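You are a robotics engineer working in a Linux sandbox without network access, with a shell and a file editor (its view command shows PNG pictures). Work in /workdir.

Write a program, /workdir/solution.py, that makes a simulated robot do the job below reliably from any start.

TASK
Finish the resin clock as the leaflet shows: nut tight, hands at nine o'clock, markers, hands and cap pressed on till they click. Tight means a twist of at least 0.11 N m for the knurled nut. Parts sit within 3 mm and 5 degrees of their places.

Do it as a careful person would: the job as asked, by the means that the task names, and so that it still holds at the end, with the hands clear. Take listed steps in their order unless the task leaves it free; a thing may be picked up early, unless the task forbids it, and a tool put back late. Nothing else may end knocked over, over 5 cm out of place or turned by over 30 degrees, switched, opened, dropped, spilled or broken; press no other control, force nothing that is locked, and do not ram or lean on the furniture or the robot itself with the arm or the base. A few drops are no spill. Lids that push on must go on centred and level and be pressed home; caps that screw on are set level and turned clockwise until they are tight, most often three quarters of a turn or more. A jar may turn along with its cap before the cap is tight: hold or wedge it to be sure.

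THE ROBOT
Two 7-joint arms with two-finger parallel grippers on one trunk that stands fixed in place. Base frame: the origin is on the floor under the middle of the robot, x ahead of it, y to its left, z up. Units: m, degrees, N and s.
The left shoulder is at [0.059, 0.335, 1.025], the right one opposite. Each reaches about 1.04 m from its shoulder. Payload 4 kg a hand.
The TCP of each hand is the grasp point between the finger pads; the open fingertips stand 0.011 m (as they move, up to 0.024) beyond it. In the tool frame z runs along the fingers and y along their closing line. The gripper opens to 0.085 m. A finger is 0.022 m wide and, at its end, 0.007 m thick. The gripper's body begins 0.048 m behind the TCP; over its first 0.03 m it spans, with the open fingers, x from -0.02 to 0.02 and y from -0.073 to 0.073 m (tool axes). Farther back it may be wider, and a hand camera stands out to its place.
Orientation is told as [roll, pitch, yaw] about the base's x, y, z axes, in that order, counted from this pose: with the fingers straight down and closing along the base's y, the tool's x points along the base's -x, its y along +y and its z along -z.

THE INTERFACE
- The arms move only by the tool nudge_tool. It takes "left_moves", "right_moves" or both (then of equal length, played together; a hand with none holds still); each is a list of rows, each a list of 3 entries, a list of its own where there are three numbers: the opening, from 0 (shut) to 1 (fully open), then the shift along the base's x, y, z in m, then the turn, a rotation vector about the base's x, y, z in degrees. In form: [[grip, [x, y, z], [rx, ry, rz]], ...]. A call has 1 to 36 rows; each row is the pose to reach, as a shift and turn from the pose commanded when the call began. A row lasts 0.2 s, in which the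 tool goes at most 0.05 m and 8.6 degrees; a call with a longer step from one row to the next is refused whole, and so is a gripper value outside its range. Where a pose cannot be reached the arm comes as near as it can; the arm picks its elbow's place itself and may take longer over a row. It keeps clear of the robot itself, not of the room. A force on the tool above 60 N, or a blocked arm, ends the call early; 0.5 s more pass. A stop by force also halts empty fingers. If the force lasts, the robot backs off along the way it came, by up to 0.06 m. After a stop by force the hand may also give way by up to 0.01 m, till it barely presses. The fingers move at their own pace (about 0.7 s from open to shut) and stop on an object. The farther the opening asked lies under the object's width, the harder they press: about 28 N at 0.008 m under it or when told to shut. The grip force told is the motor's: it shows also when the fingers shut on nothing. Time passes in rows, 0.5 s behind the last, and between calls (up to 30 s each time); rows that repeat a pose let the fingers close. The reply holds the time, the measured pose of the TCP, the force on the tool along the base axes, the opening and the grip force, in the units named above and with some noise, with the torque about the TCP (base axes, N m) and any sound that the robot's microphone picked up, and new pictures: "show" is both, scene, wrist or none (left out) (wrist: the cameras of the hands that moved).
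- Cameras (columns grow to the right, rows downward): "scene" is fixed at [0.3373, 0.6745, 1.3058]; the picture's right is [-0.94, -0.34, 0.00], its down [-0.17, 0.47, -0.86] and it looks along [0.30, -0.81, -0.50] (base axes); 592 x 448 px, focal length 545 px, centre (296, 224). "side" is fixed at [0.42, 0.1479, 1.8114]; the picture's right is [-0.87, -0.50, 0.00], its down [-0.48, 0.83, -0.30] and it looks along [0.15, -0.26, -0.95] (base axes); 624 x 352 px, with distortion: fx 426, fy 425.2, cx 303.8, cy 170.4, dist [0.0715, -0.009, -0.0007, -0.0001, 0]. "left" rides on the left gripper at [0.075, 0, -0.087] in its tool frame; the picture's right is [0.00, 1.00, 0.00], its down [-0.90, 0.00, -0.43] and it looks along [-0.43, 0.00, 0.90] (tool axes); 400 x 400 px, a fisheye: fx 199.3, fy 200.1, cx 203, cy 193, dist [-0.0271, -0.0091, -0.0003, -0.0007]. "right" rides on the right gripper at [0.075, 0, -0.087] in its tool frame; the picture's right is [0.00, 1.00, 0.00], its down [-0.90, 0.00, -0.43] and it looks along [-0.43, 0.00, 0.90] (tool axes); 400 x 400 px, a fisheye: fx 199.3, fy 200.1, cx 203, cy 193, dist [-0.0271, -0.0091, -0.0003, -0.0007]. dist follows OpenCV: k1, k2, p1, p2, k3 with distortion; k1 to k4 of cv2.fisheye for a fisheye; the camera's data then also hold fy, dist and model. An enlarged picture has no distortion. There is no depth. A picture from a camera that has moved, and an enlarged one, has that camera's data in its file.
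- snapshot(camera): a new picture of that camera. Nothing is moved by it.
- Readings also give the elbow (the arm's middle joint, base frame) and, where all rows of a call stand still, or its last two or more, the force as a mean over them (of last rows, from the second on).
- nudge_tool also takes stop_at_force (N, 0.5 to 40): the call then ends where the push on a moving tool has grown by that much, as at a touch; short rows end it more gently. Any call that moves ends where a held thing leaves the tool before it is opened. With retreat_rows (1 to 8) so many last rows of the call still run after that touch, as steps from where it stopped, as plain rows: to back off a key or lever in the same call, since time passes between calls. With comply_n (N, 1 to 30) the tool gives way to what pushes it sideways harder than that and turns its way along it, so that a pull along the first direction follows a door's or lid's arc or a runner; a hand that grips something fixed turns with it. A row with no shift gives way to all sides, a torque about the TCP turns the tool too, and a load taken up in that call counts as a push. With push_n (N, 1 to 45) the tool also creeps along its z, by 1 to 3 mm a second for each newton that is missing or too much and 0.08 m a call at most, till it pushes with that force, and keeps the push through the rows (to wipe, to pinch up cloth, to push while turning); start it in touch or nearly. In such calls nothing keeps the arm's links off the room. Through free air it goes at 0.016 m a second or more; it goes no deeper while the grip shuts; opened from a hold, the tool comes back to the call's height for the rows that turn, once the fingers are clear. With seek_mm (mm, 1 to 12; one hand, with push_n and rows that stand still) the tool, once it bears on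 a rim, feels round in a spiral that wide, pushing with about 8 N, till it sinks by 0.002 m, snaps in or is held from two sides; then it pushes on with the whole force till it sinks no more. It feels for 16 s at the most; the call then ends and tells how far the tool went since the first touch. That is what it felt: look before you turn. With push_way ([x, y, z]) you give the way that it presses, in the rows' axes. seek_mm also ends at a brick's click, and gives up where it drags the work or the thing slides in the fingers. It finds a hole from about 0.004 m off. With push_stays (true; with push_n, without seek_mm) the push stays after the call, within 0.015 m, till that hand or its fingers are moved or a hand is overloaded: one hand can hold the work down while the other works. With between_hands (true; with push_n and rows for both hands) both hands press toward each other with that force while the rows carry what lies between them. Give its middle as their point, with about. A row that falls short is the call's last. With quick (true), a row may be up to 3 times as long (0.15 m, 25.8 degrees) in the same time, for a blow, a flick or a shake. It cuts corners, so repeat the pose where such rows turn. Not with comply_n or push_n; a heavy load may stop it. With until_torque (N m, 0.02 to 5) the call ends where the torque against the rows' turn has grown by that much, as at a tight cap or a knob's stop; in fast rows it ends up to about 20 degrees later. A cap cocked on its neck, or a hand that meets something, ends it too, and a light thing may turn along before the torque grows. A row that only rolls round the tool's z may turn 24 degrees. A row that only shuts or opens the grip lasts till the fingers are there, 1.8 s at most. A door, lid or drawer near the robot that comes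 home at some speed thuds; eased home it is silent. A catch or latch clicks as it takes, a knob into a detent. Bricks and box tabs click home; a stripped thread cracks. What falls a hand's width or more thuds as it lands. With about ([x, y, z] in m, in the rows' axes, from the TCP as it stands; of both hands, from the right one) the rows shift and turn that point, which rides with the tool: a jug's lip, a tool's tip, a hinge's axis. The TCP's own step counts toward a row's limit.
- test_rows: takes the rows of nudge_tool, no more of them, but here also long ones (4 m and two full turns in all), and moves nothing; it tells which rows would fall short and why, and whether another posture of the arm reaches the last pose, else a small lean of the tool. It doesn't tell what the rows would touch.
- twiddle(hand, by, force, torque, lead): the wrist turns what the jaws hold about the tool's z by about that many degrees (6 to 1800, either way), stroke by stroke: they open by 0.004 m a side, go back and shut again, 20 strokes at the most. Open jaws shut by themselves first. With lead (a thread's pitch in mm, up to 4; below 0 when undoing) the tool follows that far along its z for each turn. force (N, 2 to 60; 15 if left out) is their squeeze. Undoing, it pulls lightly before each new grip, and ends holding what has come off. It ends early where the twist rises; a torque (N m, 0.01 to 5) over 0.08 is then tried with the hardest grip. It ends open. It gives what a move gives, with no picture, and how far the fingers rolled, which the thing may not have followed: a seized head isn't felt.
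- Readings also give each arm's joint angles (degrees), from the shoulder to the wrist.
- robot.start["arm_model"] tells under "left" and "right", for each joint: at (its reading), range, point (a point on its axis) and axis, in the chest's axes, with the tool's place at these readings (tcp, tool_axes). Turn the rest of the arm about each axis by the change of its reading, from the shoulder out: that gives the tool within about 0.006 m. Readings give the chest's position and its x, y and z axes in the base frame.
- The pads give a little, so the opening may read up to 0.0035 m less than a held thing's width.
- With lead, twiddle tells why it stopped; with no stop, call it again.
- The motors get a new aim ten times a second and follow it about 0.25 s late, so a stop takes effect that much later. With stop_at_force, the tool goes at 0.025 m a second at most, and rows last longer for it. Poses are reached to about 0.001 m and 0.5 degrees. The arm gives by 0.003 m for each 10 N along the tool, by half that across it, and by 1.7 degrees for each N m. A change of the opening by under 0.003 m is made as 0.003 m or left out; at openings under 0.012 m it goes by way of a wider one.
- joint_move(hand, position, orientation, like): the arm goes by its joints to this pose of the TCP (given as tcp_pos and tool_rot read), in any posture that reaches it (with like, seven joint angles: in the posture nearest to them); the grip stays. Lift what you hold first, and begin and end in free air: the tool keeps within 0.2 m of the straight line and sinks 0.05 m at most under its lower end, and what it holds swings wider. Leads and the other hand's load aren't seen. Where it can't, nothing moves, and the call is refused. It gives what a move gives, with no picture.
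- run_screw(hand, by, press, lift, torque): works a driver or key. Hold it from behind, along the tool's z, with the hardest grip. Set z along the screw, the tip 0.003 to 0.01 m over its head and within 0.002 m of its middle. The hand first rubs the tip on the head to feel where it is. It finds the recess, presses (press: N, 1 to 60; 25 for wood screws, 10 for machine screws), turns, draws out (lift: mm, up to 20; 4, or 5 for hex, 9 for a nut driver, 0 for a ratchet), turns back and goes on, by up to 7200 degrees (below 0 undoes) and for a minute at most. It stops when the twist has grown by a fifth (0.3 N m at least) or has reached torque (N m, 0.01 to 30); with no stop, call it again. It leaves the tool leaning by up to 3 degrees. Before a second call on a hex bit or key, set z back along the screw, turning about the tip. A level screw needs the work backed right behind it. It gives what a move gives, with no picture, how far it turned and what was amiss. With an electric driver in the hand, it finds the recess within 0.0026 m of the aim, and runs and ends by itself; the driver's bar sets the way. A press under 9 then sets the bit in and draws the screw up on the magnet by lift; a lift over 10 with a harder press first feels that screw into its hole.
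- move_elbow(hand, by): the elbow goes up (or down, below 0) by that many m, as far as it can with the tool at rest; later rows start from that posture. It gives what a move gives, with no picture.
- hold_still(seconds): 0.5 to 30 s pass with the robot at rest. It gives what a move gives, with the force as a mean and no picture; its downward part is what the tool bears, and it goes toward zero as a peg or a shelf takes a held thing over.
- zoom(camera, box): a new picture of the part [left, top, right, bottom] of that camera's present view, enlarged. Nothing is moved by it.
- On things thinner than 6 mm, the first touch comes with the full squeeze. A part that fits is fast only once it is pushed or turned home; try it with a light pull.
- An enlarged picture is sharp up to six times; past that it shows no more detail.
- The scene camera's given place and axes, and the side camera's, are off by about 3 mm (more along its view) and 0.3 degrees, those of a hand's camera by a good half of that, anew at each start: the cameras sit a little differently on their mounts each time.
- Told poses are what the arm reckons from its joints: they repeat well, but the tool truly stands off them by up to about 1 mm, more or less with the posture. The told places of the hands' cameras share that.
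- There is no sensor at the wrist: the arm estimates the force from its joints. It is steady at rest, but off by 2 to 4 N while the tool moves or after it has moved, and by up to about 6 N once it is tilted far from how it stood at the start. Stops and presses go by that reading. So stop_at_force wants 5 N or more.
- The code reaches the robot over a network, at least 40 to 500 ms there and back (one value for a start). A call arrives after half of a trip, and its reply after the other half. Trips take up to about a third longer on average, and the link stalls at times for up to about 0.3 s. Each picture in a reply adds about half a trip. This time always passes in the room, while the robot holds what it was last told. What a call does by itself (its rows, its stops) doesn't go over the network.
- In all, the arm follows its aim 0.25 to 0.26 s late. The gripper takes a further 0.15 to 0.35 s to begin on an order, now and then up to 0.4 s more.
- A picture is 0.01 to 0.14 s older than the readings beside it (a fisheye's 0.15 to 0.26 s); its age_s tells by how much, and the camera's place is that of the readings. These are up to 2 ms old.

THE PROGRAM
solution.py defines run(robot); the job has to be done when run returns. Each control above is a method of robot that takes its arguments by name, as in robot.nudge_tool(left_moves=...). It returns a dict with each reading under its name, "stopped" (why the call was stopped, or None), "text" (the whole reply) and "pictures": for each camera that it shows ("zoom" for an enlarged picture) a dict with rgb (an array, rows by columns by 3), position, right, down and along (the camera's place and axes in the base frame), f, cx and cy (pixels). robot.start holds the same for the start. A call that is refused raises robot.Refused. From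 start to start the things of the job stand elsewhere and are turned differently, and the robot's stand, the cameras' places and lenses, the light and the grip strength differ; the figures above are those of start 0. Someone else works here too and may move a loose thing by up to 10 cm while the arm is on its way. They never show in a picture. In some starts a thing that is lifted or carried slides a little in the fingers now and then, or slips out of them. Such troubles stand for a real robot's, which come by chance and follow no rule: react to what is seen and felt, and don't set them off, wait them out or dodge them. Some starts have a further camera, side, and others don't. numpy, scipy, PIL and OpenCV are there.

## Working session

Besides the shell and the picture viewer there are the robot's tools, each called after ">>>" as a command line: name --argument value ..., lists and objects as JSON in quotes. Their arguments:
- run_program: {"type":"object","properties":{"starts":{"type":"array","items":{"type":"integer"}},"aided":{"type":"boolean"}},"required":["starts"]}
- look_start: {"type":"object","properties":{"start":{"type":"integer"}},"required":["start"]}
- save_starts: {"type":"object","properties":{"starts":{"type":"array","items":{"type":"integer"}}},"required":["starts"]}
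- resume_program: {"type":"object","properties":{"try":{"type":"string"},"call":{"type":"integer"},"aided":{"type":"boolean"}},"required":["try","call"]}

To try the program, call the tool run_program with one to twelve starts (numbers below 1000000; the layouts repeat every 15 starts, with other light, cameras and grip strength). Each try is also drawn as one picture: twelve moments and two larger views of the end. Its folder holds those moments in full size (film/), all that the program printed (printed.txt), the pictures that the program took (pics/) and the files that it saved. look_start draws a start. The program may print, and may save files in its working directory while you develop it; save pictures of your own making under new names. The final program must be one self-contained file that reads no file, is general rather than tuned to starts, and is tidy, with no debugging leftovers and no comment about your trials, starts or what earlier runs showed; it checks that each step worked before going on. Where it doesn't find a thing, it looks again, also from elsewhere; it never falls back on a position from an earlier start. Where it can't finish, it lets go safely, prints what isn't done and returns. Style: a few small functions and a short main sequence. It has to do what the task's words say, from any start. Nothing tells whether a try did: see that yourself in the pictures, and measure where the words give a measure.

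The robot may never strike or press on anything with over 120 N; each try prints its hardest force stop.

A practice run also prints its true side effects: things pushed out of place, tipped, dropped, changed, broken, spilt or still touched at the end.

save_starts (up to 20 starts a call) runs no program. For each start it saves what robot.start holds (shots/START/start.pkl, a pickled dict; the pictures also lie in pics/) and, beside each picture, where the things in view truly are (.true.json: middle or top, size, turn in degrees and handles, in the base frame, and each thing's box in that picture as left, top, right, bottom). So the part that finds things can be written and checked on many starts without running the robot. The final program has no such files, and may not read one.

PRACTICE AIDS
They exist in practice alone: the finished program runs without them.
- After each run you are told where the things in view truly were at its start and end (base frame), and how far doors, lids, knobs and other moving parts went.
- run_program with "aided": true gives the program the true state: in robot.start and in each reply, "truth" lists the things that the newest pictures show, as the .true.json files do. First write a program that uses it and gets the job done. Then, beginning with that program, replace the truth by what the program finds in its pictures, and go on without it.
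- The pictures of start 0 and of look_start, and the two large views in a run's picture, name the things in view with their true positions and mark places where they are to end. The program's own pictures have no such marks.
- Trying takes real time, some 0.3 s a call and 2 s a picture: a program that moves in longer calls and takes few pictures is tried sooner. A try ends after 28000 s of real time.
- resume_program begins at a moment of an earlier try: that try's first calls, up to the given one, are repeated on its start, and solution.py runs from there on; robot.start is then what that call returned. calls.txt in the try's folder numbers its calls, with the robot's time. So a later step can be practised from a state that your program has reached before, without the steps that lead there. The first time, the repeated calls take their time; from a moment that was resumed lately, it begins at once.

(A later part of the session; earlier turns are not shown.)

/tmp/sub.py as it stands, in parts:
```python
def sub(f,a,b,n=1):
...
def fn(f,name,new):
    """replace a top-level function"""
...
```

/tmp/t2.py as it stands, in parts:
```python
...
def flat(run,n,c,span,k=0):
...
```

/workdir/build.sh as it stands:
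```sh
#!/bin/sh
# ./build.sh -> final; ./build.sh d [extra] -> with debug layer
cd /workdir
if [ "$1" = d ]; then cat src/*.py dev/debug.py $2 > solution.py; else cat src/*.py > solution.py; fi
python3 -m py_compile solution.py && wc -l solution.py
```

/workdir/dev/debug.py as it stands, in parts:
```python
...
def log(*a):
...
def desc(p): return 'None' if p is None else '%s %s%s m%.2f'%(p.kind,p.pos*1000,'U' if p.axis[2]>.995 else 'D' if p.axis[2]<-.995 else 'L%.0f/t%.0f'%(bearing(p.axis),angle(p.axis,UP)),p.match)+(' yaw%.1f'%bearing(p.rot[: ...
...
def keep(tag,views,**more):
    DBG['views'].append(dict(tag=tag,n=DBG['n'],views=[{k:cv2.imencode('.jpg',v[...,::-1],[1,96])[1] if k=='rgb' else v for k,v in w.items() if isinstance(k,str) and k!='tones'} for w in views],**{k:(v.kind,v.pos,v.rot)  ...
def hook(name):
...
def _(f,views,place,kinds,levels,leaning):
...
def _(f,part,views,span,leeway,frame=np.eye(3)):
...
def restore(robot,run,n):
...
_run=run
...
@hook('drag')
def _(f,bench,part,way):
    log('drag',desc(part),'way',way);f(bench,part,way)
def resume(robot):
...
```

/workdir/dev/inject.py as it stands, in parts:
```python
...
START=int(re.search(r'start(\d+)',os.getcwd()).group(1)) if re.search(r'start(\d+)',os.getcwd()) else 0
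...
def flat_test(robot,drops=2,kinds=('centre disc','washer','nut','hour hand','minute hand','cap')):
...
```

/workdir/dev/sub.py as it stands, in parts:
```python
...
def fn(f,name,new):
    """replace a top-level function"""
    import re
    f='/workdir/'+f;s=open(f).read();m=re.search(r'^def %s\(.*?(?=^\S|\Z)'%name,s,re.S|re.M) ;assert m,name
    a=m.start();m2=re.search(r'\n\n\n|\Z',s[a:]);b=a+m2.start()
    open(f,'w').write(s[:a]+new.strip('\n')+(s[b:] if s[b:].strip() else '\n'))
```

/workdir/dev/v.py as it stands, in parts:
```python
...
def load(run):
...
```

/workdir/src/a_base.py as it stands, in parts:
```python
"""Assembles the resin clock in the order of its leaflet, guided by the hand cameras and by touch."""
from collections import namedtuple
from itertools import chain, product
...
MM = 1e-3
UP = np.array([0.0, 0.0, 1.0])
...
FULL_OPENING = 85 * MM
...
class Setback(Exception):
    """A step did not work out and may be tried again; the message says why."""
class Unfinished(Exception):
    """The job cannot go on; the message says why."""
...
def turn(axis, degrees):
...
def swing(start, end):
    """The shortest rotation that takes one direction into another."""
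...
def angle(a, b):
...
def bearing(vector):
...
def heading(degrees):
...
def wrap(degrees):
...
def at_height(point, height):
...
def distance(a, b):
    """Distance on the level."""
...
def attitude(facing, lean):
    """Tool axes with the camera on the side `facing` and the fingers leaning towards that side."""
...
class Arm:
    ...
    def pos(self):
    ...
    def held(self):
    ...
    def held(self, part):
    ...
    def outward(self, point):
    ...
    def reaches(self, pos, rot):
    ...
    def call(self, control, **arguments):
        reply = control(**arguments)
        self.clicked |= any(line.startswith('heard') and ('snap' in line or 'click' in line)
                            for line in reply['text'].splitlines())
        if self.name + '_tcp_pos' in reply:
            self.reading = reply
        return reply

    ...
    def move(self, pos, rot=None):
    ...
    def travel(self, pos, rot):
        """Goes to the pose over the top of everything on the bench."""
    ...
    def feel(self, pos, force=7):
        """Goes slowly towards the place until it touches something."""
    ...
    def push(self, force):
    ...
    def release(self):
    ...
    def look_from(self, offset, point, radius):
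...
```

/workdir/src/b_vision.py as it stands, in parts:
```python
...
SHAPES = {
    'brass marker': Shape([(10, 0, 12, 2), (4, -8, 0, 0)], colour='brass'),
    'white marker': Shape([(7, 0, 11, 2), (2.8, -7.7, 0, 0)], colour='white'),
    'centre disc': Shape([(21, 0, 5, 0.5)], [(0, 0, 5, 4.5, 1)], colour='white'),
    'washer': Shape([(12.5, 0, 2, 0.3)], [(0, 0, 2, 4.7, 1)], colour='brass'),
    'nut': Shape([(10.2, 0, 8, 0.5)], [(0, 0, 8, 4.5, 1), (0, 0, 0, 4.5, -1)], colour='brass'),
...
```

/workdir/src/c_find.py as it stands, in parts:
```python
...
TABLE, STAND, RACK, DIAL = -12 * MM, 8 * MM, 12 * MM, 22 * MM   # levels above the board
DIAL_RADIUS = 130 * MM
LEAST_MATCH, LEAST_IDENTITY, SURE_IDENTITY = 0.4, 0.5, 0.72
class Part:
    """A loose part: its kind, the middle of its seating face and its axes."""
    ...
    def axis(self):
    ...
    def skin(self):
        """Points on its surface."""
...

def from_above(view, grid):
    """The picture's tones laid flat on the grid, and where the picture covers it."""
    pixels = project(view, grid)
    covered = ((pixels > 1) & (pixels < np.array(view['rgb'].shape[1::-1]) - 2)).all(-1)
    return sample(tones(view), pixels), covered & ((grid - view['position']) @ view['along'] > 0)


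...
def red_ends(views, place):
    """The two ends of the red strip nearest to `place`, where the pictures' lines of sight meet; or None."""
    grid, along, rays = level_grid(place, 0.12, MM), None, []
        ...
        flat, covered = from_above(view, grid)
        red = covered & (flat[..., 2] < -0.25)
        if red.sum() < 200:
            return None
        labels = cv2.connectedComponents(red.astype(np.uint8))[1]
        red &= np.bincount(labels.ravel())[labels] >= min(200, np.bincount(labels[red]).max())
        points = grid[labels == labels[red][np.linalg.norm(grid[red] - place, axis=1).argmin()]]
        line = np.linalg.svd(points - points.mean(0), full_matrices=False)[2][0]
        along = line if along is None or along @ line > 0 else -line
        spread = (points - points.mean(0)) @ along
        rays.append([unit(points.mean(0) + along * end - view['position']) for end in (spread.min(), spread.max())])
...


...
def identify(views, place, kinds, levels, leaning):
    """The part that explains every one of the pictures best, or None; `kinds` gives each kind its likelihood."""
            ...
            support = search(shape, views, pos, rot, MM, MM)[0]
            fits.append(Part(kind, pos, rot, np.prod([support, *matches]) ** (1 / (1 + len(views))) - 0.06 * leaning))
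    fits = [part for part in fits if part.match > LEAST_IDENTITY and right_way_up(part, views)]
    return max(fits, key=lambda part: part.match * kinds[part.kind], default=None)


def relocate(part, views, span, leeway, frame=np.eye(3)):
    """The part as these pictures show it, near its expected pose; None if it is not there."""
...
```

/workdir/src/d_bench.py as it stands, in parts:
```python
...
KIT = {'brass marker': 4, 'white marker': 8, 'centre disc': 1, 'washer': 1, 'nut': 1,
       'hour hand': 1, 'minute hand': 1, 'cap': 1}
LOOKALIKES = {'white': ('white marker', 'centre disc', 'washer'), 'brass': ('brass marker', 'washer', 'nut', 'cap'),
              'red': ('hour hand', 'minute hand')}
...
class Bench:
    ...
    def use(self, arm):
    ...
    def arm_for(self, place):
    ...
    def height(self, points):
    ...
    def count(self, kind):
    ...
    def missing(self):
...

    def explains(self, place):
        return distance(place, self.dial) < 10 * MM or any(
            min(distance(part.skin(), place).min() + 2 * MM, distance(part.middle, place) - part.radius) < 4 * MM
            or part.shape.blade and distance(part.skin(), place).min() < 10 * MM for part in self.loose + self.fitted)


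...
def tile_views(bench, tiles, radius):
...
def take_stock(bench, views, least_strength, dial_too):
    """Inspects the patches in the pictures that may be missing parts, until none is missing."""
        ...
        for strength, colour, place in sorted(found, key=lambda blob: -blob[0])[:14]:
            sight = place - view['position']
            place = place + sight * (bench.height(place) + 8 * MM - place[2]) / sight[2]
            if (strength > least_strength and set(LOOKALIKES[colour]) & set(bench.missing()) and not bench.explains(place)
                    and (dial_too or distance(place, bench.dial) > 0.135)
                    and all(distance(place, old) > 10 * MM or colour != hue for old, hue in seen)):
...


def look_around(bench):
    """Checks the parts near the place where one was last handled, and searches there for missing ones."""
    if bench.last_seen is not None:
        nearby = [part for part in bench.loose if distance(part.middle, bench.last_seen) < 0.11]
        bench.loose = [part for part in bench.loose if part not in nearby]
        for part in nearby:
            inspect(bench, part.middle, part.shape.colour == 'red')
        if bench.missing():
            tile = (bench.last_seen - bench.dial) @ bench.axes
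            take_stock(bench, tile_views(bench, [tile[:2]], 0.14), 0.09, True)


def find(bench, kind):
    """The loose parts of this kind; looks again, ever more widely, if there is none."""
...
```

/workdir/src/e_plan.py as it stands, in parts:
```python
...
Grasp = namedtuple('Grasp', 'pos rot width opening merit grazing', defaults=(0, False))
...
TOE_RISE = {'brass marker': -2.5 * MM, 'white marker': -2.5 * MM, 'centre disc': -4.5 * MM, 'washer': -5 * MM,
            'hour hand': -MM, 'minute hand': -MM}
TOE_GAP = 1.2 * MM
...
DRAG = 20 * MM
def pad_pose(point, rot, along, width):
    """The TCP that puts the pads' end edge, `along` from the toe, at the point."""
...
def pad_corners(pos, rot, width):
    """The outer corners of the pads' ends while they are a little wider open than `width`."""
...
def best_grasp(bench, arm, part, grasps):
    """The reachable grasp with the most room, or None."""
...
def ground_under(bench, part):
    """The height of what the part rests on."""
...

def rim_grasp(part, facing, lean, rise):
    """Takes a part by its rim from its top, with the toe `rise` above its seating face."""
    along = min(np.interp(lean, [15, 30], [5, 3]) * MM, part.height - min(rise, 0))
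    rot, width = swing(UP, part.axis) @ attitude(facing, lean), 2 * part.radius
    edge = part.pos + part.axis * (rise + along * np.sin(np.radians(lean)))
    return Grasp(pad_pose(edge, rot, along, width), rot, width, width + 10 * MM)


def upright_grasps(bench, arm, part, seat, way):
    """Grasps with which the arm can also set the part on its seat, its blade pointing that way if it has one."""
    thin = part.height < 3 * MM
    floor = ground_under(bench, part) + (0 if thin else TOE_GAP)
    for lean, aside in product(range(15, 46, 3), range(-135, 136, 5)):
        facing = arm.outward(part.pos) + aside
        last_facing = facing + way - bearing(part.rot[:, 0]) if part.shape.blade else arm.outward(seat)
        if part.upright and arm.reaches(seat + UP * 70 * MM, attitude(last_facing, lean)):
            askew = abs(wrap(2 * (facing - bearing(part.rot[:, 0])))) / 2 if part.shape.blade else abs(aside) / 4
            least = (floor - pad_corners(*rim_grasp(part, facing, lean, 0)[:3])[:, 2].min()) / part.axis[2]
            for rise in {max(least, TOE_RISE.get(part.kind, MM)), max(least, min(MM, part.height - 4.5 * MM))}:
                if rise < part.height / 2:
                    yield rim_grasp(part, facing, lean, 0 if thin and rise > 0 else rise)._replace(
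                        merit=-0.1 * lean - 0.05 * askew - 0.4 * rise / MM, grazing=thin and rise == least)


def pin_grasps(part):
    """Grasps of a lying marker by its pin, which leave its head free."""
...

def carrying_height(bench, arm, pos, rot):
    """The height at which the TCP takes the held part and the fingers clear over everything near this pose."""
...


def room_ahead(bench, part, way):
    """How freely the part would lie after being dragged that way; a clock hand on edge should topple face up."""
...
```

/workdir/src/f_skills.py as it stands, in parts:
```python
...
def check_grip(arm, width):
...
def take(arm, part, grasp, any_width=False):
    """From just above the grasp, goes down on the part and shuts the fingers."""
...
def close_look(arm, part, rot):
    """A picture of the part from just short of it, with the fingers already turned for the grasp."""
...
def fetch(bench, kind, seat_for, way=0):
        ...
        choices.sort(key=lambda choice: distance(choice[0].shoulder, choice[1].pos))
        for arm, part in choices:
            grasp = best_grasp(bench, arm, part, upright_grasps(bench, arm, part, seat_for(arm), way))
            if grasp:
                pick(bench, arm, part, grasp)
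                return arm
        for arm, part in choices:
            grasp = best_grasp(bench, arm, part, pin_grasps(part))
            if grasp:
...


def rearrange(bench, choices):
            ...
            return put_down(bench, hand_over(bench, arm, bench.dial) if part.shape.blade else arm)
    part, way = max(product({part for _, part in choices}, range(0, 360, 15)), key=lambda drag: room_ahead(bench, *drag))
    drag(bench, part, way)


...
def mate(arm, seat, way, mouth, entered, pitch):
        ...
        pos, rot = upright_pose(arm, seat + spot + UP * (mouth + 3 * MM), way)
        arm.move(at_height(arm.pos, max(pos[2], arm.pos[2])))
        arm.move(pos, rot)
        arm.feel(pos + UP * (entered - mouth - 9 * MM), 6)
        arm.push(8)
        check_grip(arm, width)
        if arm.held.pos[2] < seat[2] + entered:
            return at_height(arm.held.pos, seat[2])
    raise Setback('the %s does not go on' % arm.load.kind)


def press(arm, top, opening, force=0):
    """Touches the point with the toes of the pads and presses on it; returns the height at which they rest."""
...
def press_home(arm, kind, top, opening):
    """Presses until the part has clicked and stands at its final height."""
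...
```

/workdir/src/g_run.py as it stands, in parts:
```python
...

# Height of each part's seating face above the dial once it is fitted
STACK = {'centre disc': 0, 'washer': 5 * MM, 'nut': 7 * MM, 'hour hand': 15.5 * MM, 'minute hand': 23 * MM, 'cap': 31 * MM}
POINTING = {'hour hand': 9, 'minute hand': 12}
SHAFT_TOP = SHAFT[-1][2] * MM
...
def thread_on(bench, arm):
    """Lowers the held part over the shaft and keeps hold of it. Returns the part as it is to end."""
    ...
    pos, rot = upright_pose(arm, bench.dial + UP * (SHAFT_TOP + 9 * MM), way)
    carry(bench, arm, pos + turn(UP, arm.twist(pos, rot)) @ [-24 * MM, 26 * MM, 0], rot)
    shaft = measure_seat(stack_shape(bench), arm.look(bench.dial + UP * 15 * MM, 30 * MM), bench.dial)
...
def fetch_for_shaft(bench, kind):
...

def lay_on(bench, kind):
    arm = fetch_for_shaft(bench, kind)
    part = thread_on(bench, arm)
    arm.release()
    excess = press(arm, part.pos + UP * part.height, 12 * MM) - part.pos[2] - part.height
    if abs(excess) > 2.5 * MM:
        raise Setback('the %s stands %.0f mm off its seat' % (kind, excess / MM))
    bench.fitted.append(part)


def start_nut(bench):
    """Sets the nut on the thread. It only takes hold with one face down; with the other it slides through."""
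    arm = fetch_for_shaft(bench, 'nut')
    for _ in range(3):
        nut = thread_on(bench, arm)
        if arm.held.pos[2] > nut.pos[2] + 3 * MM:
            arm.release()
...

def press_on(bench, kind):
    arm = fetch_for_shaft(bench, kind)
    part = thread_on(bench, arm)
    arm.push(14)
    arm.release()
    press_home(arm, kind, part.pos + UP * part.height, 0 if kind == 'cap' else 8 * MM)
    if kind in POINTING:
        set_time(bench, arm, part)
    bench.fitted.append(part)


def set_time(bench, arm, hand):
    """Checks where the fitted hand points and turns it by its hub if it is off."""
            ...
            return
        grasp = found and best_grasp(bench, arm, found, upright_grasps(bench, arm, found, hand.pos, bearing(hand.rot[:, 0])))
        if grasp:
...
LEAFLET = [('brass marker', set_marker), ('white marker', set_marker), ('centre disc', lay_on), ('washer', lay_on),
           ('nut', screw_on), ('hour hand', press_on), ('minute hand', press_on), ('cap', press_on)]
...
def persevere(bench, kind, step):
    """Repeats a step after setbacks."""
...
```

```bash
cd /workdir; cat > /tmp/p.py <<'E'
exec(open('/workdir/dev/sub.py').read())
# upright prior for hands
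sub('src/c_find.py','''            fits.append(Part(kind, pos, rot, np.prod([support, *matches]) ** (1 / (1 + len(views))) - 0.06 * leaning))
''','''            doubt = 0.06 * leaning + 0.06 * (bool(shape.blade) and rot[2, 2] < -0.5)
            fits.append(Part(kind, pos, rot, np.prod([support, *matches]) ** (1 / (1 + len(views))) - doubt))
''')
# fitted hands masked
sub('src/c_find.py','''        red = covered & (flat[..., 2] < -0.25)
        if red.sum() < 200:
            return None
        labels = cv2.connectedComponents(red.astype(np.uint8))[1]
        red &= np.bincount(labels.ravel())[labels] >= min(200, np.bincount(labels[red]).max())
        points = grid[labels == labels[red][np.linalg.norm(grid[red] - place, axis=1).argmin()]]
''','''        red = covered & (flat[..., 2] < -0.25)
        for hand in view.get('fitted hands', ()):
            red &= KDTree(on_level(view, hand.skin(), place[2])).query(grid)[0] > 8 * MM
        if red.sum() < 200:
            return None
        labels = red * cv2.connectedComponents(cv2.dilate(red.astype(np.uint8), np.ones((25, 25))))[1]
        red &= np.bincount(labels.ravel())[labels] >= min(200, np.bincount(labels[red]).max())
        points = grid[labels == labels[red][np.linalg.norm(grid[red] - place, axis=1).argmin()]]
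''')
sub('src/c_find.py','''def from_above(view, grid):''','''def on_level(view, points, height):
    """Where the lines of sight to the points reach that height."""
    sight = points - view['position']
    return points + sight * (height - points[..., 2:]) / sight[..., 2:]


def from_above(view, grid):''')
sub('src/d_bench.py','''            sight = place - view['position']
            place = place + sight * (bench.height(place) + 8 * MM - place[2]) / sight[2]
            if (strength > least_strength and set(LOOKALIKES[colour]) & set(bench.missing()) and not bench.explains(place)
''','''            place = on_level(view, place, bench.height(place) + 8 * MM)
            if (strength > least_strength and set(LOOKALIKES[colour]) & set(bench.missing())
                    and not bench.explains(place, colour)
''')
sub('src/d_bench.py','''    def explains(self, place):
        return distance(place, self.dial) < 10 * MM or any(
            min(distance(part.skin(), place).min() + 2 * MM, distance(part.middle, place) - part.radius) < 4 * MM
            or part.shape.blade and distance(part.skin(), place).min() < 10 * MM for part in self.loose + self.fitted)
''','''    def explains(self, place, colour):
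        """Whether a patch at this place belongs to something known; small parts may lie on the disc."""
        parts = [part for part in self.loose + self.fitted if colour == 'white' or part.kind != 'centre disc']
        return distance(place, self.dial) < 10 * MM or any(
            distance(part.middle, place) < part.radius + 4 * MM
            or distance(part.skin(), place).min() < (10 if part.shape.blade else 2) * MM for part in parts)
''')
fn('src/d_bench.py','inspect','''
def side_views(bench, place, radius):
    """Two pictures of a place from different sides, neither of them from behind the dial's edge."""
    arm = bench.arm_for(place)
    aside = (place - bench.dial) @ bench.axes[:, 1]
    beside_dial = 0 < distance(place, bench.dial) - DIAL_RADIUS < 25 * MM and abs(aside) > 50 * MM
    sides = (np.sign(aside) * 0.16, 0) if beside_dial else (0.12, -0.12)
    eyes = [at_height(place + bench.axes[:, 1] * side, bench.dial[2] + 0.19) for side in sides]
    views = []
    for eye in sorted(eyes, key=lambda eye: distance(eye, arm.pos)):
        arm.opening = 14 * MM if distance(eye, place) > 0.1 else FULL_OPENING
        views.append(arm.look_from(eye - place, place, radius))
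        views[-1]['fitted hands'] = [part for part in bench.fitted if part.shape.blade]
    return views


def inspect(bench, place, red):
    """Looks at a place and notes the part that lies there; only the hands are red."""
    place = at_height(place, bench.height(place) + 8 * MM)
    views = side_views(bench, place, 0.09 if red else 0.036)
    kinds = {kind: 1 if kind in bench.missing() else 0.88 for kind in KIT
             if bench.count(kind) < KIT[kind] and red == (kind in LOOKALIKES['red'])}
    part = identify(views, place, kinds, bench.levels(place, 14 * MM), False)
    if bench.last_seen is not None and not (part and part.match > SURE_IDENTITY):
        lost = {kind: 1 for kind in kinds if kind in bench.missing()}
        leaning = identify(views, place, lost, bench.levels(place, 25 * MM), True)
        part = max(part, leaning, key=lambda fit: fit.match * kinds[fit.kind] if fit else 0)
    if part and not bench.explains(part.middle, part.shape.colour):
        bench.loose.append(part)
    return part


def inspect_shaft(bench, kind):
    """Notes the part if it has slipped on to the shaft, or leans on what is already there."""
    seat = bench.dial + UP * STACK[kind]
    views = side_views(bench, seat, 0.11 if SHAPES[kind].blade else 0.04)
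    levels = {rise: seat[2] + rise * MM for rise in range(0, 8, 2)}
    fits = [identify(views, seat, {kind: 1}, levels, leaning) for leaning in (False, True)]
    fits = [part for part in fits if part and part.match > 0.58 and distance(part.pos, seat) < 20 * MM]
    bench.loose += sorted(fits, key=lambda part: part.match)[-1:]
''')
sub('src/d_bench.py','''            take_stock(bench, tile_views(bench, [tile[:2]], 0.14), 0.09, True)
''','''            take_stock(bench, tile_views(bench, [tile[:2]], 0.14), 0.09, True)
        for kind in set(bench.missing()) & set(STACK) if distance(bench.last_seen, bench.dial) < 60 * MM else ():
            inspect_shaft(bench, kind)
''')
sub('src/g_run.py','''# Height of each part's seating face above the dial once it is fitted
STACK = {'centre disc': 0, 'washer': 5 * MM, 'nut': 7 * MM, 'hour hand': 15.5 * MM, 'minute hand': 23 * MM, 'cap': 31 * MM}
''','')
sub('src/d_bench.py','''LOOKALIKES = {''','''# Height of each part's seating face above the dial once it is on the shaft
STACK = {'centre disc': 0, 'washer': 5 * MM, 'nut': 7 * MM, 'hour hand': 15.5 * MM, 'minute hand': 23 * MM, 'cap': 31 * MM}
LOOKALIKES = {''')
sub('src/g_run.py','[-24 * MM, 26 * MM, 0]','[-24 * MM, 26 * MM * arm.side, 0]')
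fn('src/g_run.py','lay_on','''
def lay_on(bench, kind):
    """Lays a flat ring over the shaft, unless it has fallen there by itself."""
    part = find(bench, kind)[0]
    if distance(part.pos, bench.dial) < 4 * MM and part.pos[2] < bench.dial[2] + STACK[kind] + 3 * MM:
        bench.loose.remove(part)
        arm, part = bench.arm_for(bench.dial), Part(kind, bench.dial + UP * STACK[kind], np.eye(3))
    else:
        arm = fetch_for_shaft(bench, kind)
        part = thread_on(bench, arm)
        arm.release()
    excess = press(arm, part.pos + UP * part.height, 12 * MM) - part.pos[2] - part.height
    if not -1.5 * MM < excess < 2.5 * MM:
        raise Setback('the %s stands %.0f mm off its seat' % (kind, excess / MM))
    bench.fitted.append(part)
''')
# grasps
fn('src/e_plan.py','rim_grasp','''
def rim_grasp(part, facing, lean, rise):
    """Takes a part by its rim from its top, with the toe `rise` above its seating face."""
    slope = np.sin(np.radians(lean))
    along = min(np.interp(lean, [0, 15, 30], [11, 5, 3]) * MM, (part.height - min(rise, 0)) * max(0.26 / slope, 0.7))
    rot, width = swing(UP, part.axis) @ attitude(facing, lean), 2 * part.radius
    edge = part.pos + part.axis * (rise + along * slope)
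    return Grasp(pad_pose(edge, rot, along, width), rot, width, width + 10 * MM)
''')
fn('src/e_plan.py','upright_grasps','''
def upright_grasps(bench, arm, part, seat, way):
    """Grasps with which the arm can also set the part on its seat, its blade pointing that way if it has one."""
    ground = ground_under(bench, part)
    low = part.height < 6 * MM and part.pos[2] < ground + STAND / 2
    for lean, aside in product(range(6 if low else 15, 46, 3), range(-135, 136, 5)):
        facing = arm.outward(part.pos) + aside
        last_facing = facing + way - bearing(part.rot[:, 0]) if part.shape.blade else arm.outward(seat)
        if part.upright and arm.reaches(seat + UP * 70 * MM, attitude(last_facing, lean)):
            askew = abs(wrap(2 * (facing - bearing(part.rot[:, 0])))) / 2 if part.shape.blade else abs(aside) / 4
            lowest = pad_corners(*rim_grasp(part, facing, lean, 0)[:3])[:, 2].min()
            least = (ground + (0 if low else TOE_GAP) - lowest) / part.axis[2]
            for rise in {max(least, TOE_RISE.get(part.kind, MM)), max(least, min(MM, part.height - 5 * MM))}:
                if rise < part.height / 2:
                    yield rim_grasp(part, facing, lean, min(rise, 0) if low else rise)._replace(
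                        merit=-0.1 * lean - 0.05 * askew - 0.4 * rise / MM, grazing=low and rise == least)
''')
sub('src/e_plan.py','''def carrying_height(''','''def fingertip_poses(part):
    """Ways to lay the shut fingertips on top of the part."""
    top = at_height(part.middle, part.skin()[:, 2].max())
    for facing, (lean, along) in product(range(0, 360, 15), [(0, 11), (0, 3), (0, 19), (10, 0), (20, 0), (30, 0), (45, 0)]):
        rot = attitude(facing, lean)
        yield Grasp(pad_pose(top, rot, along * MM, 0), rot, 0, 0, -0.05 * lean - 0.05 * abs(along - 11))


def carrying_height(''')
sub('src/f_skills.py','''    part, way = max(product({part for _, part in choices}, range(0, 360, 15)), key=lambda drag: room_ahead(bench, *drag))
    drag(bench, part, way)
''','''    for arm, part in choices:
        touch = best_grasp(bench, arm, part, fingertip_poses(part))
        if touch:
            return drag(bench, arm, part, touch)
    bench.last_seen = choices[0][1].pos
    raise Setback('the fingers cannot get at it')
''')
fn('src/f_skills.py','drag','''
def drag(bench, arm, part, touch):
    """Rolls or slides the part a little way along under the fingertips."""
    way = max(range(0, 360, 15), key=lambda way: room_ahead(bench, part, way))
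    bench.loose.remove(part)
    bench.last_seen = part.middle
    bench.use(arm).opening = 0
    arm.travel(touch.pos + UP * 10 * MM, touch.rot)
    arm.feel(touch.pos - UP * 6 * MM, 5)
    arm.feel(arm.pos + heading(way) * DRAG - UP * 1.2 * MM, 12)
    arm.rise()
    look_around(bench)
''')
sub('dev/debug.py','''def _(f,bench,part,way):
    log('drag',desc(part),'way',way);f(bench,part,way)''','''def _(f,bench,arm,part,touch):
    log('drag',arm.name,desc(part),'facing %.0f lean %.0f'%(bearing(touch.rot[:,0]),90-angle(touch.rot[:,0],UP)));f(bench,arm,part,touch)''')
sub('dev/debug.py',"for k,v in w.items() if isinstance(k,str) and k!='tones'","for k,v in w.items() if isinstance(k,str) and k not in('tones','fitted hands')")
E
python3 /tmp/p.py; ./build.sh d; grep -h 'press 0 excess' runs/02[5-8]*/log.txt runs/030*/log.txt | awk '{print $5}' | sort -n | uniq -c | tr '\n' ';'
```

```text
1709 solution.py
      1 -2.0;      1 -1.0;      1 -0.8;      2 -0.6;      1 -0.4;      1 -0.2;      9 -0.1;      1 -0.0;      3 0.0;      9 0.1;      9 0.2;     13 0.3;      9 0.4;      5 0.5;      5 0.6;      5 0.7;      4 0.8;      5 0.9;      9 1.0;      6 1.1;      2 1.2;      2 1.4;      5 1.5;      2 1.6;      2 1.7;      3 1.9;      1 2.4;
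```

```bash
cd /workdir; for d in runs/02[5-8]*/ runs/030*/; do awk -v d=$(basename $d) '/== step/{k=$4} /press 0 excess/{if(k!="") s=s" "k":"$5} END{print d,s}' $d/log.txt; done
```

```text
025_start0 
025_start1 
025_start11 
025_start12 
025_start14 
025_start2 
025_start3 
025_start4  centre:1.0 washer:0.7 nut:-0.8
025_start5 
025_start6 
025_start8  centre:0.3 washer:-0.1 nut:0.2
025_start9 
026_start15  centre:0.1 washer:0.0 nut:0.2
026_start18  centre:0.3 washer:0.3 nut:0.3
026_start19  centre:0.0 washer:-0.1 nut:0.3
026_start21 
027_start16  centre:0.2 washer:-0.1 nut:0.3
027_start17  centre:-0.1 washer:0.1 nut:0.3
027_start20  centre:0.1 washer:-0.1 nut:0.4
027_start25 
027_start26 
027_start28  centre:0.3 washer:-0.1 nut:0.4
028_start25  centre:0.2 washer:-0.1 nut:0.2
028_start26  centre:0.1 washer:0.0 nut:0.2
028_start28  centre:0.2
028_start31  centre:0.4
028_start32  centre:0.2 nut:-2.0
028_start35  centre:0.5 washer:0.3 nut:0.1
030_start28  centre:0.4 washer:0.1 nut:0.1
030_start31  centre:0.5 washer:0.4 nut:0.3
030_start32  centre:0.5 washer:0.1 nut:0.4
030_start35  centre:0.3 washer:0.3 nut:0.5
```

```bash
cd /workdir; sed -i 's/if not -1.5 \* MM < excess < 2.5 \* MM/if not -1.2 * MM < excess < 2.5 * MM/' src/g_run.py; grep '== step' runs/030_start32/log.txt; cat > dev/e.py <<'E'
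def experiment(robot):
    b=restore(robot,'030_start32',int(max(n for n in pickle.load(open('/workdir/runs/030_start32/states.pkl','rb')) if n<369)))
    b.loose=[p for p in b.loose if p.kind!='hour hand'];b.last_seen=np.array([.697,-.25,.79]);b.arms[1].release();b.arms[1].rise()
    look_around(b)
    for kind,step in LEAFLET[5:]: persevere(b,kind,step)
E
./build.sh d "dev/inject.py dev/e.py"; sed -i 's/^for side in.*/for side in ():/' /tmp/t4.py;  python3 /tmp/t4.py 2>&1 | cut -c1-200 | tail -12
```

```text
158/229 == step centre disc 1
181/270 == step washer 1
227/342 == step nut 1
337/728 == step hour hand 1
792/1488 == step minute hand 1
931/1727 == step cap 1
1751 solution.py
 nut tilt 0 left facing -6 lean 15 along 5.4 depth 1.6 w 20.4 open 30.4 rise 1.0 gr 0 0.2s | right facing 39 lean 45 along 3.6 depth 0.6 w 20.4 open 30.4 rise 1.0 gr 0 0.2s
 cap tilt 92 None 0.0s | None 0.0s
 minute hand tilt 1 None 0.1s | right facing -87 lean 14 along 5.8 depth 3.1 w 18.0 open 28.0 rise -1.0 gr 0 0.1s
 hour hand tilt 0 None 0.0s | right facing -92 lean 15 along 5.8 depth 3.1 w 18.0 open 28.0 rise -1.0 gr 0 0.1s
945 m0.73 washer tilt 26 left facing -6 lean 49 along 1.2 depth -0.4 w 25.0 open 35.0 rise 0.9 gr 0 0.1s | right facing -6 lean 49 along 1.2 depth -0.4 w 25.0 open 35.0 rise 0.8 gr 0 0.2s
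184 m0.81 centre disc tilt 17 left facing -44 lean 4 along 4.9 depth -0.2 w 42.0 open 52.0 rise 1.4 gr 0 0.2s | right facing 68 lean 40 along 4.6 depth 1.7 w 42.0 open 52.0 rise -0.9 gr 0 0.2s
526 m0.76 hour hand tilt 89 None 0.0s | None 0.0s
555 m0.76 hour hand tilt 89 None 0.0s | None 0.0s
666 m0.69 hour hand tilt 10 None 0.1s | right facing -44 lean 25 along 5.1 depth 1.5 w 18.0 open 28.0 rise 0.5 gr 0 0.2s
701 m0.67 hour hand tilt 171 None 0.0s | None 0.0s
649 m0.72 minute hand tilt 22 left facing -60 lean 30 along 3.3 depth 0.3 w 18.0 open 28.0 rise 1.0 gr 0 0.1s | right facing -47 lean 3 along 5.3 depth 1.2 w 18.0 open 28.0 rise 1.0 gr 0 0.2s
220 m0.65 washer tilt 0 left facing -28 lean 21 along 2.4 depth 1.0 w 25.0 open 35.0 rise -0.8 gr 1 0.2s | right facing 24 lean 9 along 4.9 depth 1.1 w 25.0 open 35.0 rise -0.8 gr 1 0.3s
```

>>> resume_program --try "030_start32" --call 369 --aided true

```text
start 32: the program ran to its end; ended at 914 s after 91 calls; force stops 0; side effects: none; picture: runs/031_start32/film.png
truly, at the start (base frame, m): centre disc middle [0.785, 0.08, 0.762], turned -90.0 degrees; brass washer middle [0.785, 0.15, 0.761], turned -90.0 degrees; brass marker middle [0.591, -0.491, 0.762], turned 67.0 degrees; brass marker middle [0.578, -0.441, 0.762], turned -34.0 degrees; brass marker middle [0.506, -0.368, 0.75], turned 167.0 degrees; brass marker middle [0.575, -0.325, 0.762], turned -131.0 degrees; white marker middle [0.695, 0.075, 0.765], turned -90.0 degrees; white marker middle [0.722, 0.145, 0.759], turned 170.0 degrees; white marker middle [0.695, 0.175, 0.765], turned -90.0 degrees; white marker middle [0.661, 0.284, 0.749], turned -40.0 degrees; white marker middle [0.584, 0.058, 0.759], turned -162.0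 degrees; white marker middle [0.562, 0.115, 0.759], turned 155.0 degrees; white marker middle [0.63, 0.175, 0.765], turned -90.0 degrees; white marker middle [0.574, 0.295, 0.747], turned 129.0 degrees; knurled nut middle [0.745, 0.193, 0.756], turned 90.0 degrees; hour hand middle [0.705, -0.374, 0.763], turned 90.0 degrees
truly, at the end (base frame, m): centre disc middle [0.731, -0.129, 0.776], turned -106.0 degrees; brass washer middle [0.73, -0.13, 0.78], turned -124.0 degrees; brass marker middle [0.591, -0.491, 0.762], turned 67.0 degrees; brass marker middle [0.578, -0.441, 0.762], turned -34.0 degrees; brass marker middle [0.506, -0.368, 0.75], turned 167.0 degrees; brass marker middle [0.575, -0.325, 0.762], turned -131.0 degrees; white marker middle [0.695, 0.075, 0.765], turned -90.0 degrees; white marker middle [0.723, 0.148, 0.759], turned 86.0 degrees; white marker middle [0.695, 0.175, 0.765], turned -90.0 degrees; white marker middle [0.661, 0.284, 0.749], turned -40.0 degrees; white marker middle [0.584, 0.055, 0.759], turned -77.0 degrees; white marker middle [0.563, 0.118, 0.759], turned 71.0 degrees; white marker middle [0.63, 0.175, 0.765], turned -90.0 degrees; white marker middle [0.574, 0.295, 0.747], turned 129.0 degrees; knurled nut middle [0.73, -0.129, 0.785], turned -92.0 degrees; hour hand middle [0.71, -0.292, 0.755], turned 161.0 degrees
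```

```bash
cd /workdir; grep -v 'stock' runs/031_start32/log.txt | cut -c1-150 | head -60
```

```text
1/0     ~ snapshot taken
2/0     ~ snapshot taken
346/787 identify [ 726.0 -276.0] hour hand [ 694.6 -265.0  753.9]U m0.81 yaw-18.8 truth: err[-0.1 -0.3  2.2] tilt0
346/787 == step hour hand 1
346/787 drag right hour hand [ 694.6 -265.0  753.9]U m0.81 yaw-18.8 facing 60 lean 0
357/807 identify [ 692.6 -286.1] None truth:hour hand err[-17.4   5.9   4.7] tilt0 BAD
363/816 identify [ 721.8 -294.6] None truth:hour hand err[11.8 -2.6  4.7] tilt0 BAD
369/825 identify [ 697.8 -288.2] None truth:hour hand err[-12.2   3.8   4.7] tilt0 BAD
399/869 identify [ 691.8 -285.3] None truth:hour hand err[-18.2   6.7   4.7] tilt0 BAD
405/877 identify [ 731.8 -297.7] None truth:hour hand err[21.8 -5.7  4.7] tilt0 BAD
428/914 CRASH Traceback (most recent call last):
  File "solution.py", line 1693, in run
    try: (globals().get('experiment') or _run)(Spy(robot))
         ~~~~~~~~~~~~~~~~~~~~~~~~~~~~~~~~~~~~~^^^^^^^^^^^^
  File "solution.py", line 1751, in experiment
    for kind,step in LEAFLET[5:]: persevere(b,kind,step)
                                  ~~~~~~~~~^^^^^^^^^^^^^
  File "solution.py", line 1625, in <lambda>
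    f=globals()[name];globals()[name]=lambda *a,**k:h(f,*a,**k)
                                                    ~^^^^^^^^^^
  File "solution.py", line 1674, in _
    log('== step',kind,bench.count(kind)+1);f(bench,kind,step)
                                            ~^^^^^^^^^^^^^^^^^
  File "solution.py", line 1571, in persevere
    return step(bench, kind)
  File "solution.py", line 1518, in press_on
    arm = fetch_for_shaft(bench, kind)
  File "solution.py", line 1459, in fetch_for_shaft
    return fetch(bench, kind, lambda arm: bench.dial, pointing(bench, kind))
  File "solution.py", line 1263, in fetch
    choices = [(arm, part) for part in find(bench, kind) for arm in bench.arms]
                                       ~~~~^^^^^^^^^^^^^
  File "solution.py", line 978, in find
    raise Unfinished('no %s was found' % kind)
<run_path>.Unfinished: no hour hand was found

428/914 real 105 s, cpu 15, rss 143
```

```bash
cd /workdir; cat > /tmp/p.py <<'E'
exec(open('/workdir/dev/sub.py').read())
sub('src/c_find.py','''        for hand in view.get('fitted hands', ()):
            red &= KDTree(on_level(view, hand.skin(), place[2])).query(grid)[0] > 8 * MM
        if red.sum() < 200:
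            return None
        labels = red * cv2.connectedComponents(cv2.dilate(red.astype(np.uint8), np.ones((25, 25))))[1]
        red &= np.bincount(labels.ravel())[labels] >= min(200, np.bincount(labels[red]).max())
        points = grid[labels == labels[red][np.linalg.norm(grid[red] - place, axis=1).argmin()]]
''','''        labels = cv2.connectedComponents(red.astype(np.uint8))[1]
        for hand in view.get('known hands', ()):
            red &= KDTree(on_level(view, hand.skin(), place[2])).query(grid)[0] > 8 * MM
        if red.sum() < 200:
            return None
        sizes = np.bincount(labels[red], minlength=labels.max() + 1)
        red &= sizes[labels] >= min(200, sizes.max())
        points = grid[red & (labels == labels[red][np.linalg.norm(grid[red] - place, axis=1).argmin()])]
''')
sub('src/d_bench.py',"views[-1]['fitted hands'] = [part for part in bench.fitted if part.shape.blade]","views[-1]['known hands'] = [part for part in bench.loose + bench.fitted if part.shape.blade]")
sub('src/d_bench.py','''if distance(part.middle, bench.last_seen) < 0.11]''','''if distance(part.middle, bench.last_seen) < 0.11 and not part.shape.blade]''')
sub('src/d_bench.py',"inspect(bench, part.middle, part.shape.colour == 'red')","inspect(bench, part.middle, False)")
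sub('dev/debug.py',"'fitted hands'","'known hands'")
E
python3 /tmp/p.py; ./build.sh d "dev/inject.py dev/e.py"
```

```text
1752 solution.py
```

>>> resume_program --try "030_start32" --call 369 --aided true

```text
start 32: the program ran to its end; ended at 964 s after 118 calls; force stops 0; side effects: none; picture: runs/032_start32/film.png
truly, at the start (base frame, m): centre disc middle [0.785, 0.08, 0.762], turned -90.0 degrees; brass washer middle [0.785, 0.15, 0.761], turned -90.0 degrees; brass marker middle [0.591, -0.491, 0.762], turned 67.0 degrees; brass marker middle [0.578, -0.441, 0.762], turned -34.0 degrees; brass marker middle [0.506, -0.368, 0.75], turned 167.0 degrees; brass marker middle [0.575, -0.325, 0.762], turned -131.0 degrees; white marker middle [0.695, 0.075, 0.765], turned -90.0 degrees; white marker middle [0.722, 0.145, 0.759], turned 170.0 degrees; white marker middle [0.695, 0.175, 0.765], turned -90.0 degrees; white marker middle [0.661, 0.284, 0.749], turned -40.0 degrees; white marker middle [0.584, 0.058, 0.759], turned -162.0 degrees; white marker middle [0.562, 0.115, 0.759], turned 155.0 degrees; white marker middle [0.63, 0.175, 0.765], turned -90.0 degrees; white marker middle [0.574, 0.295, 0.747], turned 129.0 degrees; knurled nut middle [0.745, 0.193, 0.756], turned 90.0 degrees; hour hand middle [0.705, -0.374, 0.763], turned 90.0 degrees
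truly, at the end (base frame, m): centre disc middle [0.734, -0.129, 0.776], turned -106.0 degrees; brass washer middle [0.733, -0.129, 0.78], turned -124.0 degrees; brass marker middle [0.591, -0.491, 0.762], turned 67.0 degrees; brass marker middle [0.578, -0.441, 0.762], turned -34.0 degrees; brass marker middle [0.506, -0.368, 0.75], turned 167.0 degrees; brass marker middle [0.575, -0.325, 0.762], turned -131.0 degrees; white marker middle [0.695, 0.075, 0.765], turned -90.0 degrees; white marker middle [0.723, 0.148, 0.759], turned 86.0 degrees; white marker middle [0.695, 0.175, 0.765], turned -90.0 degrees; white marker middle [0.661, 0.284, 0.749], turned -40.0 degrees; white marker middle [0.584, 0.055, 0.759], turned -77.0 degrees; white marker middle [0.563, 0.118, 0.759], turned 71.0 degrees; white marker middle [0.63, 0.175, 0.765], turned -90.0 degrees; white marker middle [0.574, 0.295, 0.747], turned 129.0 degrees; knurled nut middle [0.733, -0.129, 0.785], turned -92.0 degrees; hour hand middle [0.734, -0.107, 0.793], turned -91.0 degrees
```

```bash
cd /workdir; grep -v 'stock' runs/032_start32/log.txt | cut -c1-150 | head -50
```

```text
1/0     ~ snapshot taken
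2/0     ~ snapshot taken
346/787 identify [ 696.0 -266.0] hour hand [ 694.3 -264.9  753.4]U m0.80 yaw-19.0 truth: err[-0.4 -0.3  1.8] tilt0
346/787 == step hour hand 1
346/787 drag right hour hand [ 694.3 -264.9  753.4]U m0.80 yaw-19.0 facing 60 lean 0
357/807 identify [ 694.3 -287.0] hour hand [ 688.6 -284.4  753.1]U m0.78 yaw-18.8 truth: err[-0.1  0.3  1.6] tilt0
357/807 pick right hour hand [ 688.6 -284.4  753.1]U m0.78 yaw-18.8 twist -15 lean 27 open 28 rise 1.0 
360/812   relocate hour hand [ 688.9 -285.0  753.2]U m0.75 yaw-18.8 shift [ 0.3 -0.6  0.1] turn 0.0 truth: err[ 0.2 -0.3  1.7] tilt0
363/818   take right off [0.1 0.2 0.1] w17.5 F [-1.3 -0.6  1.9]
366/825   seat [ 729.8 -130.3  773.7] shift [ 0.8 -0.8 -0.0] m0.73
367/825   relocate hour hand [ 758.1 -149.1  818.3]U m0.63 yaw89.8 shift [0.0 0.7 0.2] turn 2.0 truth: err[0.2 1.3 1.7] tilt2
371/832   mate tries 1 at [ 0.3  1.1 19.1] lean 26
380/849     ~ nudge_tool heard: snap
382/852   press 26 excess 0.5 clicked
385/855   relocate hour hand [ 729.8 -129.2  789.3]U m0.63 yaw89.7 shift [-0.3  0.0  0.0] turn 0.0 truth: err[-0.1  0.3 -0.2] tilt0
385/855 == step minute hand 1
385/855 pick right minute hand [ 769.8 -351.7  760.8]U m0.00 yaw-90.2 twist -90 lean 15 open 28 rise -1.0 
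388/861   relocate minute hand [ 770.5 -351.2  760.8]U m0.81 yaw-90.1 shift [0.6 0.6 0.0] turn 0.0 truth:none
391/867   take right off [0.1 0.1 0.1] w17.8 F [-1.4  0.0  2.3]
394/872   seat [ 730.0 -129.4  773.7] shift [ 0.9  0.2 -0.0] m0.83
395/872   relocate minute hand [ 705.4 -155.4  818.4]U m0.58 yaw-0.7 shift [ 1.1 -0.1 -0.1] turn 1.0 truth:none
399/880   mate tries 1 at [ 0.8  0.2 25.0] lean 15
406/892     ~ nudge_tool heard: snap
408/895   press 26 excess 0.4 clicked
411/898   relocate minute hand [ 729.8 -129.4  796.8]U m0.68 yaw-2.7 shift [-1.0 -0.2  0.0] turn 0.0 truth:knurled nut err[-0.2 -0.4 15.3] tilt0 BAD
417/907   take right off [-0.0  0.0 -0.3] w17.8 F [-0.5 -1.6  2.7]
418/909     ~ nudge_tool heard: pop
419/910     ~ nudge_tool heard: snap
422/913   relocate minute hand [ 729.4 -129.2  796.8]U m0.66 yaw-0.3 shift [-1.4 -0.0  0.0] turn 0.0 truth:knurled nut err[-0.6  0.8 15.3] tilt0 BAD
422/913 == step cap 1
422/913 pick right cap [ 845.2 -319.5  752.7]U m0.00 twist -0 lean 15 open 24 rise 1.0 
425/918   relocate cap [ 845.9 -319.7  752.7]U m0.91 shift [ 0.6 -0.2 -0.0] turn 0.0 truth:none
428/923   take right off [0.2 0.2 0.0] w14.0 F [-1.4 -2.0  3.9]
434/934   gauge [-0.0 -0.0 -0.9]
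437/936   seat [ 730.2 -129.3  773.7] shift [1.1 0.3 0.0] m0.73
438/936   relocate cap [ 713.3 -161.6  817.9]U m0.74 shift [-0.4 -0.1 -0.1] turn 0.3 truth:none
443/944     ~ nudge_tool heard: snap
446/949   mate tries 2 at [ 2.6  0.7 30.3] lean 15
455/964   press 26 excess 0.3 clicked
455/964 real 192 s, cpu 8, rss 141
```

```bash
cd /workdir; for d in runs/02[6-8]*/ runs/03[0-2]*/; do awk -v d=$(basename $d) '/== step/{k=$4} /mate tries/{if($4>1 || k=="cap") s=s" "k":"$4 $6 $7 $8 $9} /heard: pop/{s=s" POP:"k} END{if(s!="") print d,s}' $d/log.txt; done; awk -F/ '$1>=428' runs/032_start32/log.txt | cut -c1-200;  python3 dev/v.py 450 2 032_start32 437 438
```

```text
026_start19  cap:3[-0.2-0.130.8]lean
027_start16  cap:1[-0.00.031.6]lean
027_start17  cap:1[0.1-0.630.5]
027_start20  cap:1[0.3-0.131.2]
028_start25  cap:1[0.50.131.6]
028_start26  cap:1[0.2-0.531.5]
028_start31  cap:1[-0.3-0.130.5]lean
028_start35  cap:1[2.0-1.131.7]
030_start28  cap:1[0.1-0.031.4]
030_start31  cap:1[0.10.231.6]
030_start32  cap:1[0.10.531.6]
030_start35  cap:1[0.40.031.5]
032_start32  POP:minute cap:2[2.60.730.3]
428/923   take right off [0.2 0.2 0.0] w14.0 F [-1.4 -2.0  3.9]
434/934   gauge [-0.0 -0.0 -0.9]
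437/936   seat [ 730.2 -129.3  773.7] shift [1.1 0.3 0.0] m0.73
438/936   relocate cap [ 713.3 -161.6  817.9]U m0.74 shift [-0.4 -0.1 -0.1] turn 0.3 truth:none
443/944     ~ nudge_tool heard: snap
446/949   mate tries 2 at [ 2.6  0.7 30.3] lean 15
455/964   press 26 excess 0.3 clicked
455/964 real 192 s, cpu 8, rss 141
```

View /workdir/pics/a.png

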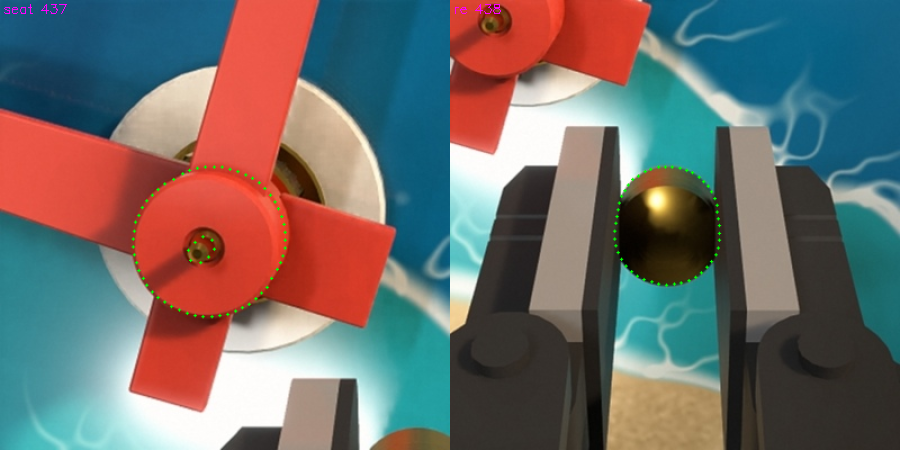

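```bash
cd /workdir; cat > /tmp/p.py <<'E'
exec(open('/workdir/dev/sub.py').read())
sub('src/a_base.py','''        self.clicked |= any(line.startswith('heard') and ('snap' in line or 'click' in line)
                            for line in reply['text'].splitlines())
''','''        for sound in re.findall(r'snap|click|pop', ' '.join(re.findall(r'^heard.*', reply['text'], re.M))):
            self.clicked = sound != 'pop'
''')
sub('src/a_base.py','from collections import','import re\nfrom collections import')
sub('src/f_skills.py','''        arm.move(at_height(arm.pos, max(pos[2], arm.pos[2])))
        arm.move(pos, rot)
        arm.feel(pos + UP * (entered - mouth - 9 * MM), 6)
        arm.push(8)
        check_grip(arm, width)
        if arm.held.pos[2] < seat[2] + entered:
''','''        arm.move(at_height(arm.pos, max(pos[2], arm.pos[2])))
        if not arm.clicked:
            arm.move(pos, rot)
            arm.feel(pos + UP * (entered - mouth - 9 * MM), 6)
            arm.push(8)
            check_grip(arm, width)
        if arm.clicked or arm.held.pos[2] < seat[2] + entered:
''')
fn('src/g_run.py','press_on','''
def press_on(bench, kind):
    arm = fetch_for_shaft(bench, kind)
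    part = thread_on(bench, arm)
    arm.push(14)
    arm.release()
    for _ in range(4):
        press_home(arm, kind, part.pos + UP * part.height, 0 if kind == 'cap' else 8 * MM)
        if kind not in POINTING or check_time(bench, arm, part):
            return bench.fitted.append(part)
    raise Unfinished('the %s could not be set to %d' % (kind, POINTING[kind]))
''')
fn('src/g_run.py','set_time','''
def check_time(bench, arm, hand):
    """Whether the hand on the shaft points the right way; if it does not, it is turned by its hub."""
    arm.opening = FULL_OPENING
    view = arm.look_from([0, 0, 0.2], hand.skin().mean(0), 0.08)
    found = relocate(hand, [view], 3 * MM, (2, 2, 0.1, 0.01, 0.01, 5))
    if not found:
        raise Setback('the %s is not where it was put' % hand.kind)
    way = bearing(hand.rot[:, 0])
    error = wrap(bearing(found.rot[:, 0]) - way)
    grasp = abs(error) > 3 and best_grasp(bench, arm, found, upright_grasps(bench, arm, found, hand.pos, way))
    if grasp:
        arm.opening = grasp.opening + 7 * MM
        close_look(arm, found, grasp.rot)
        take(arm, found, grasp)
        arm.move(found.pos + turn(UP, -error) @ (arm.pos - found.pos), turn(UP, -error) @ arm.rot)
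        arm.release()
    return abs(error) <= 3
''')
E
python3 /tmp/p.py; cat > dev/e.py <<'E'
def experiment(robot):
    if START>=45: flat_test(robot)
    else: _run(robot)
E
./build.sh d "dev/inject.py dev/e.py"
```

```text
1753 solution.py
```

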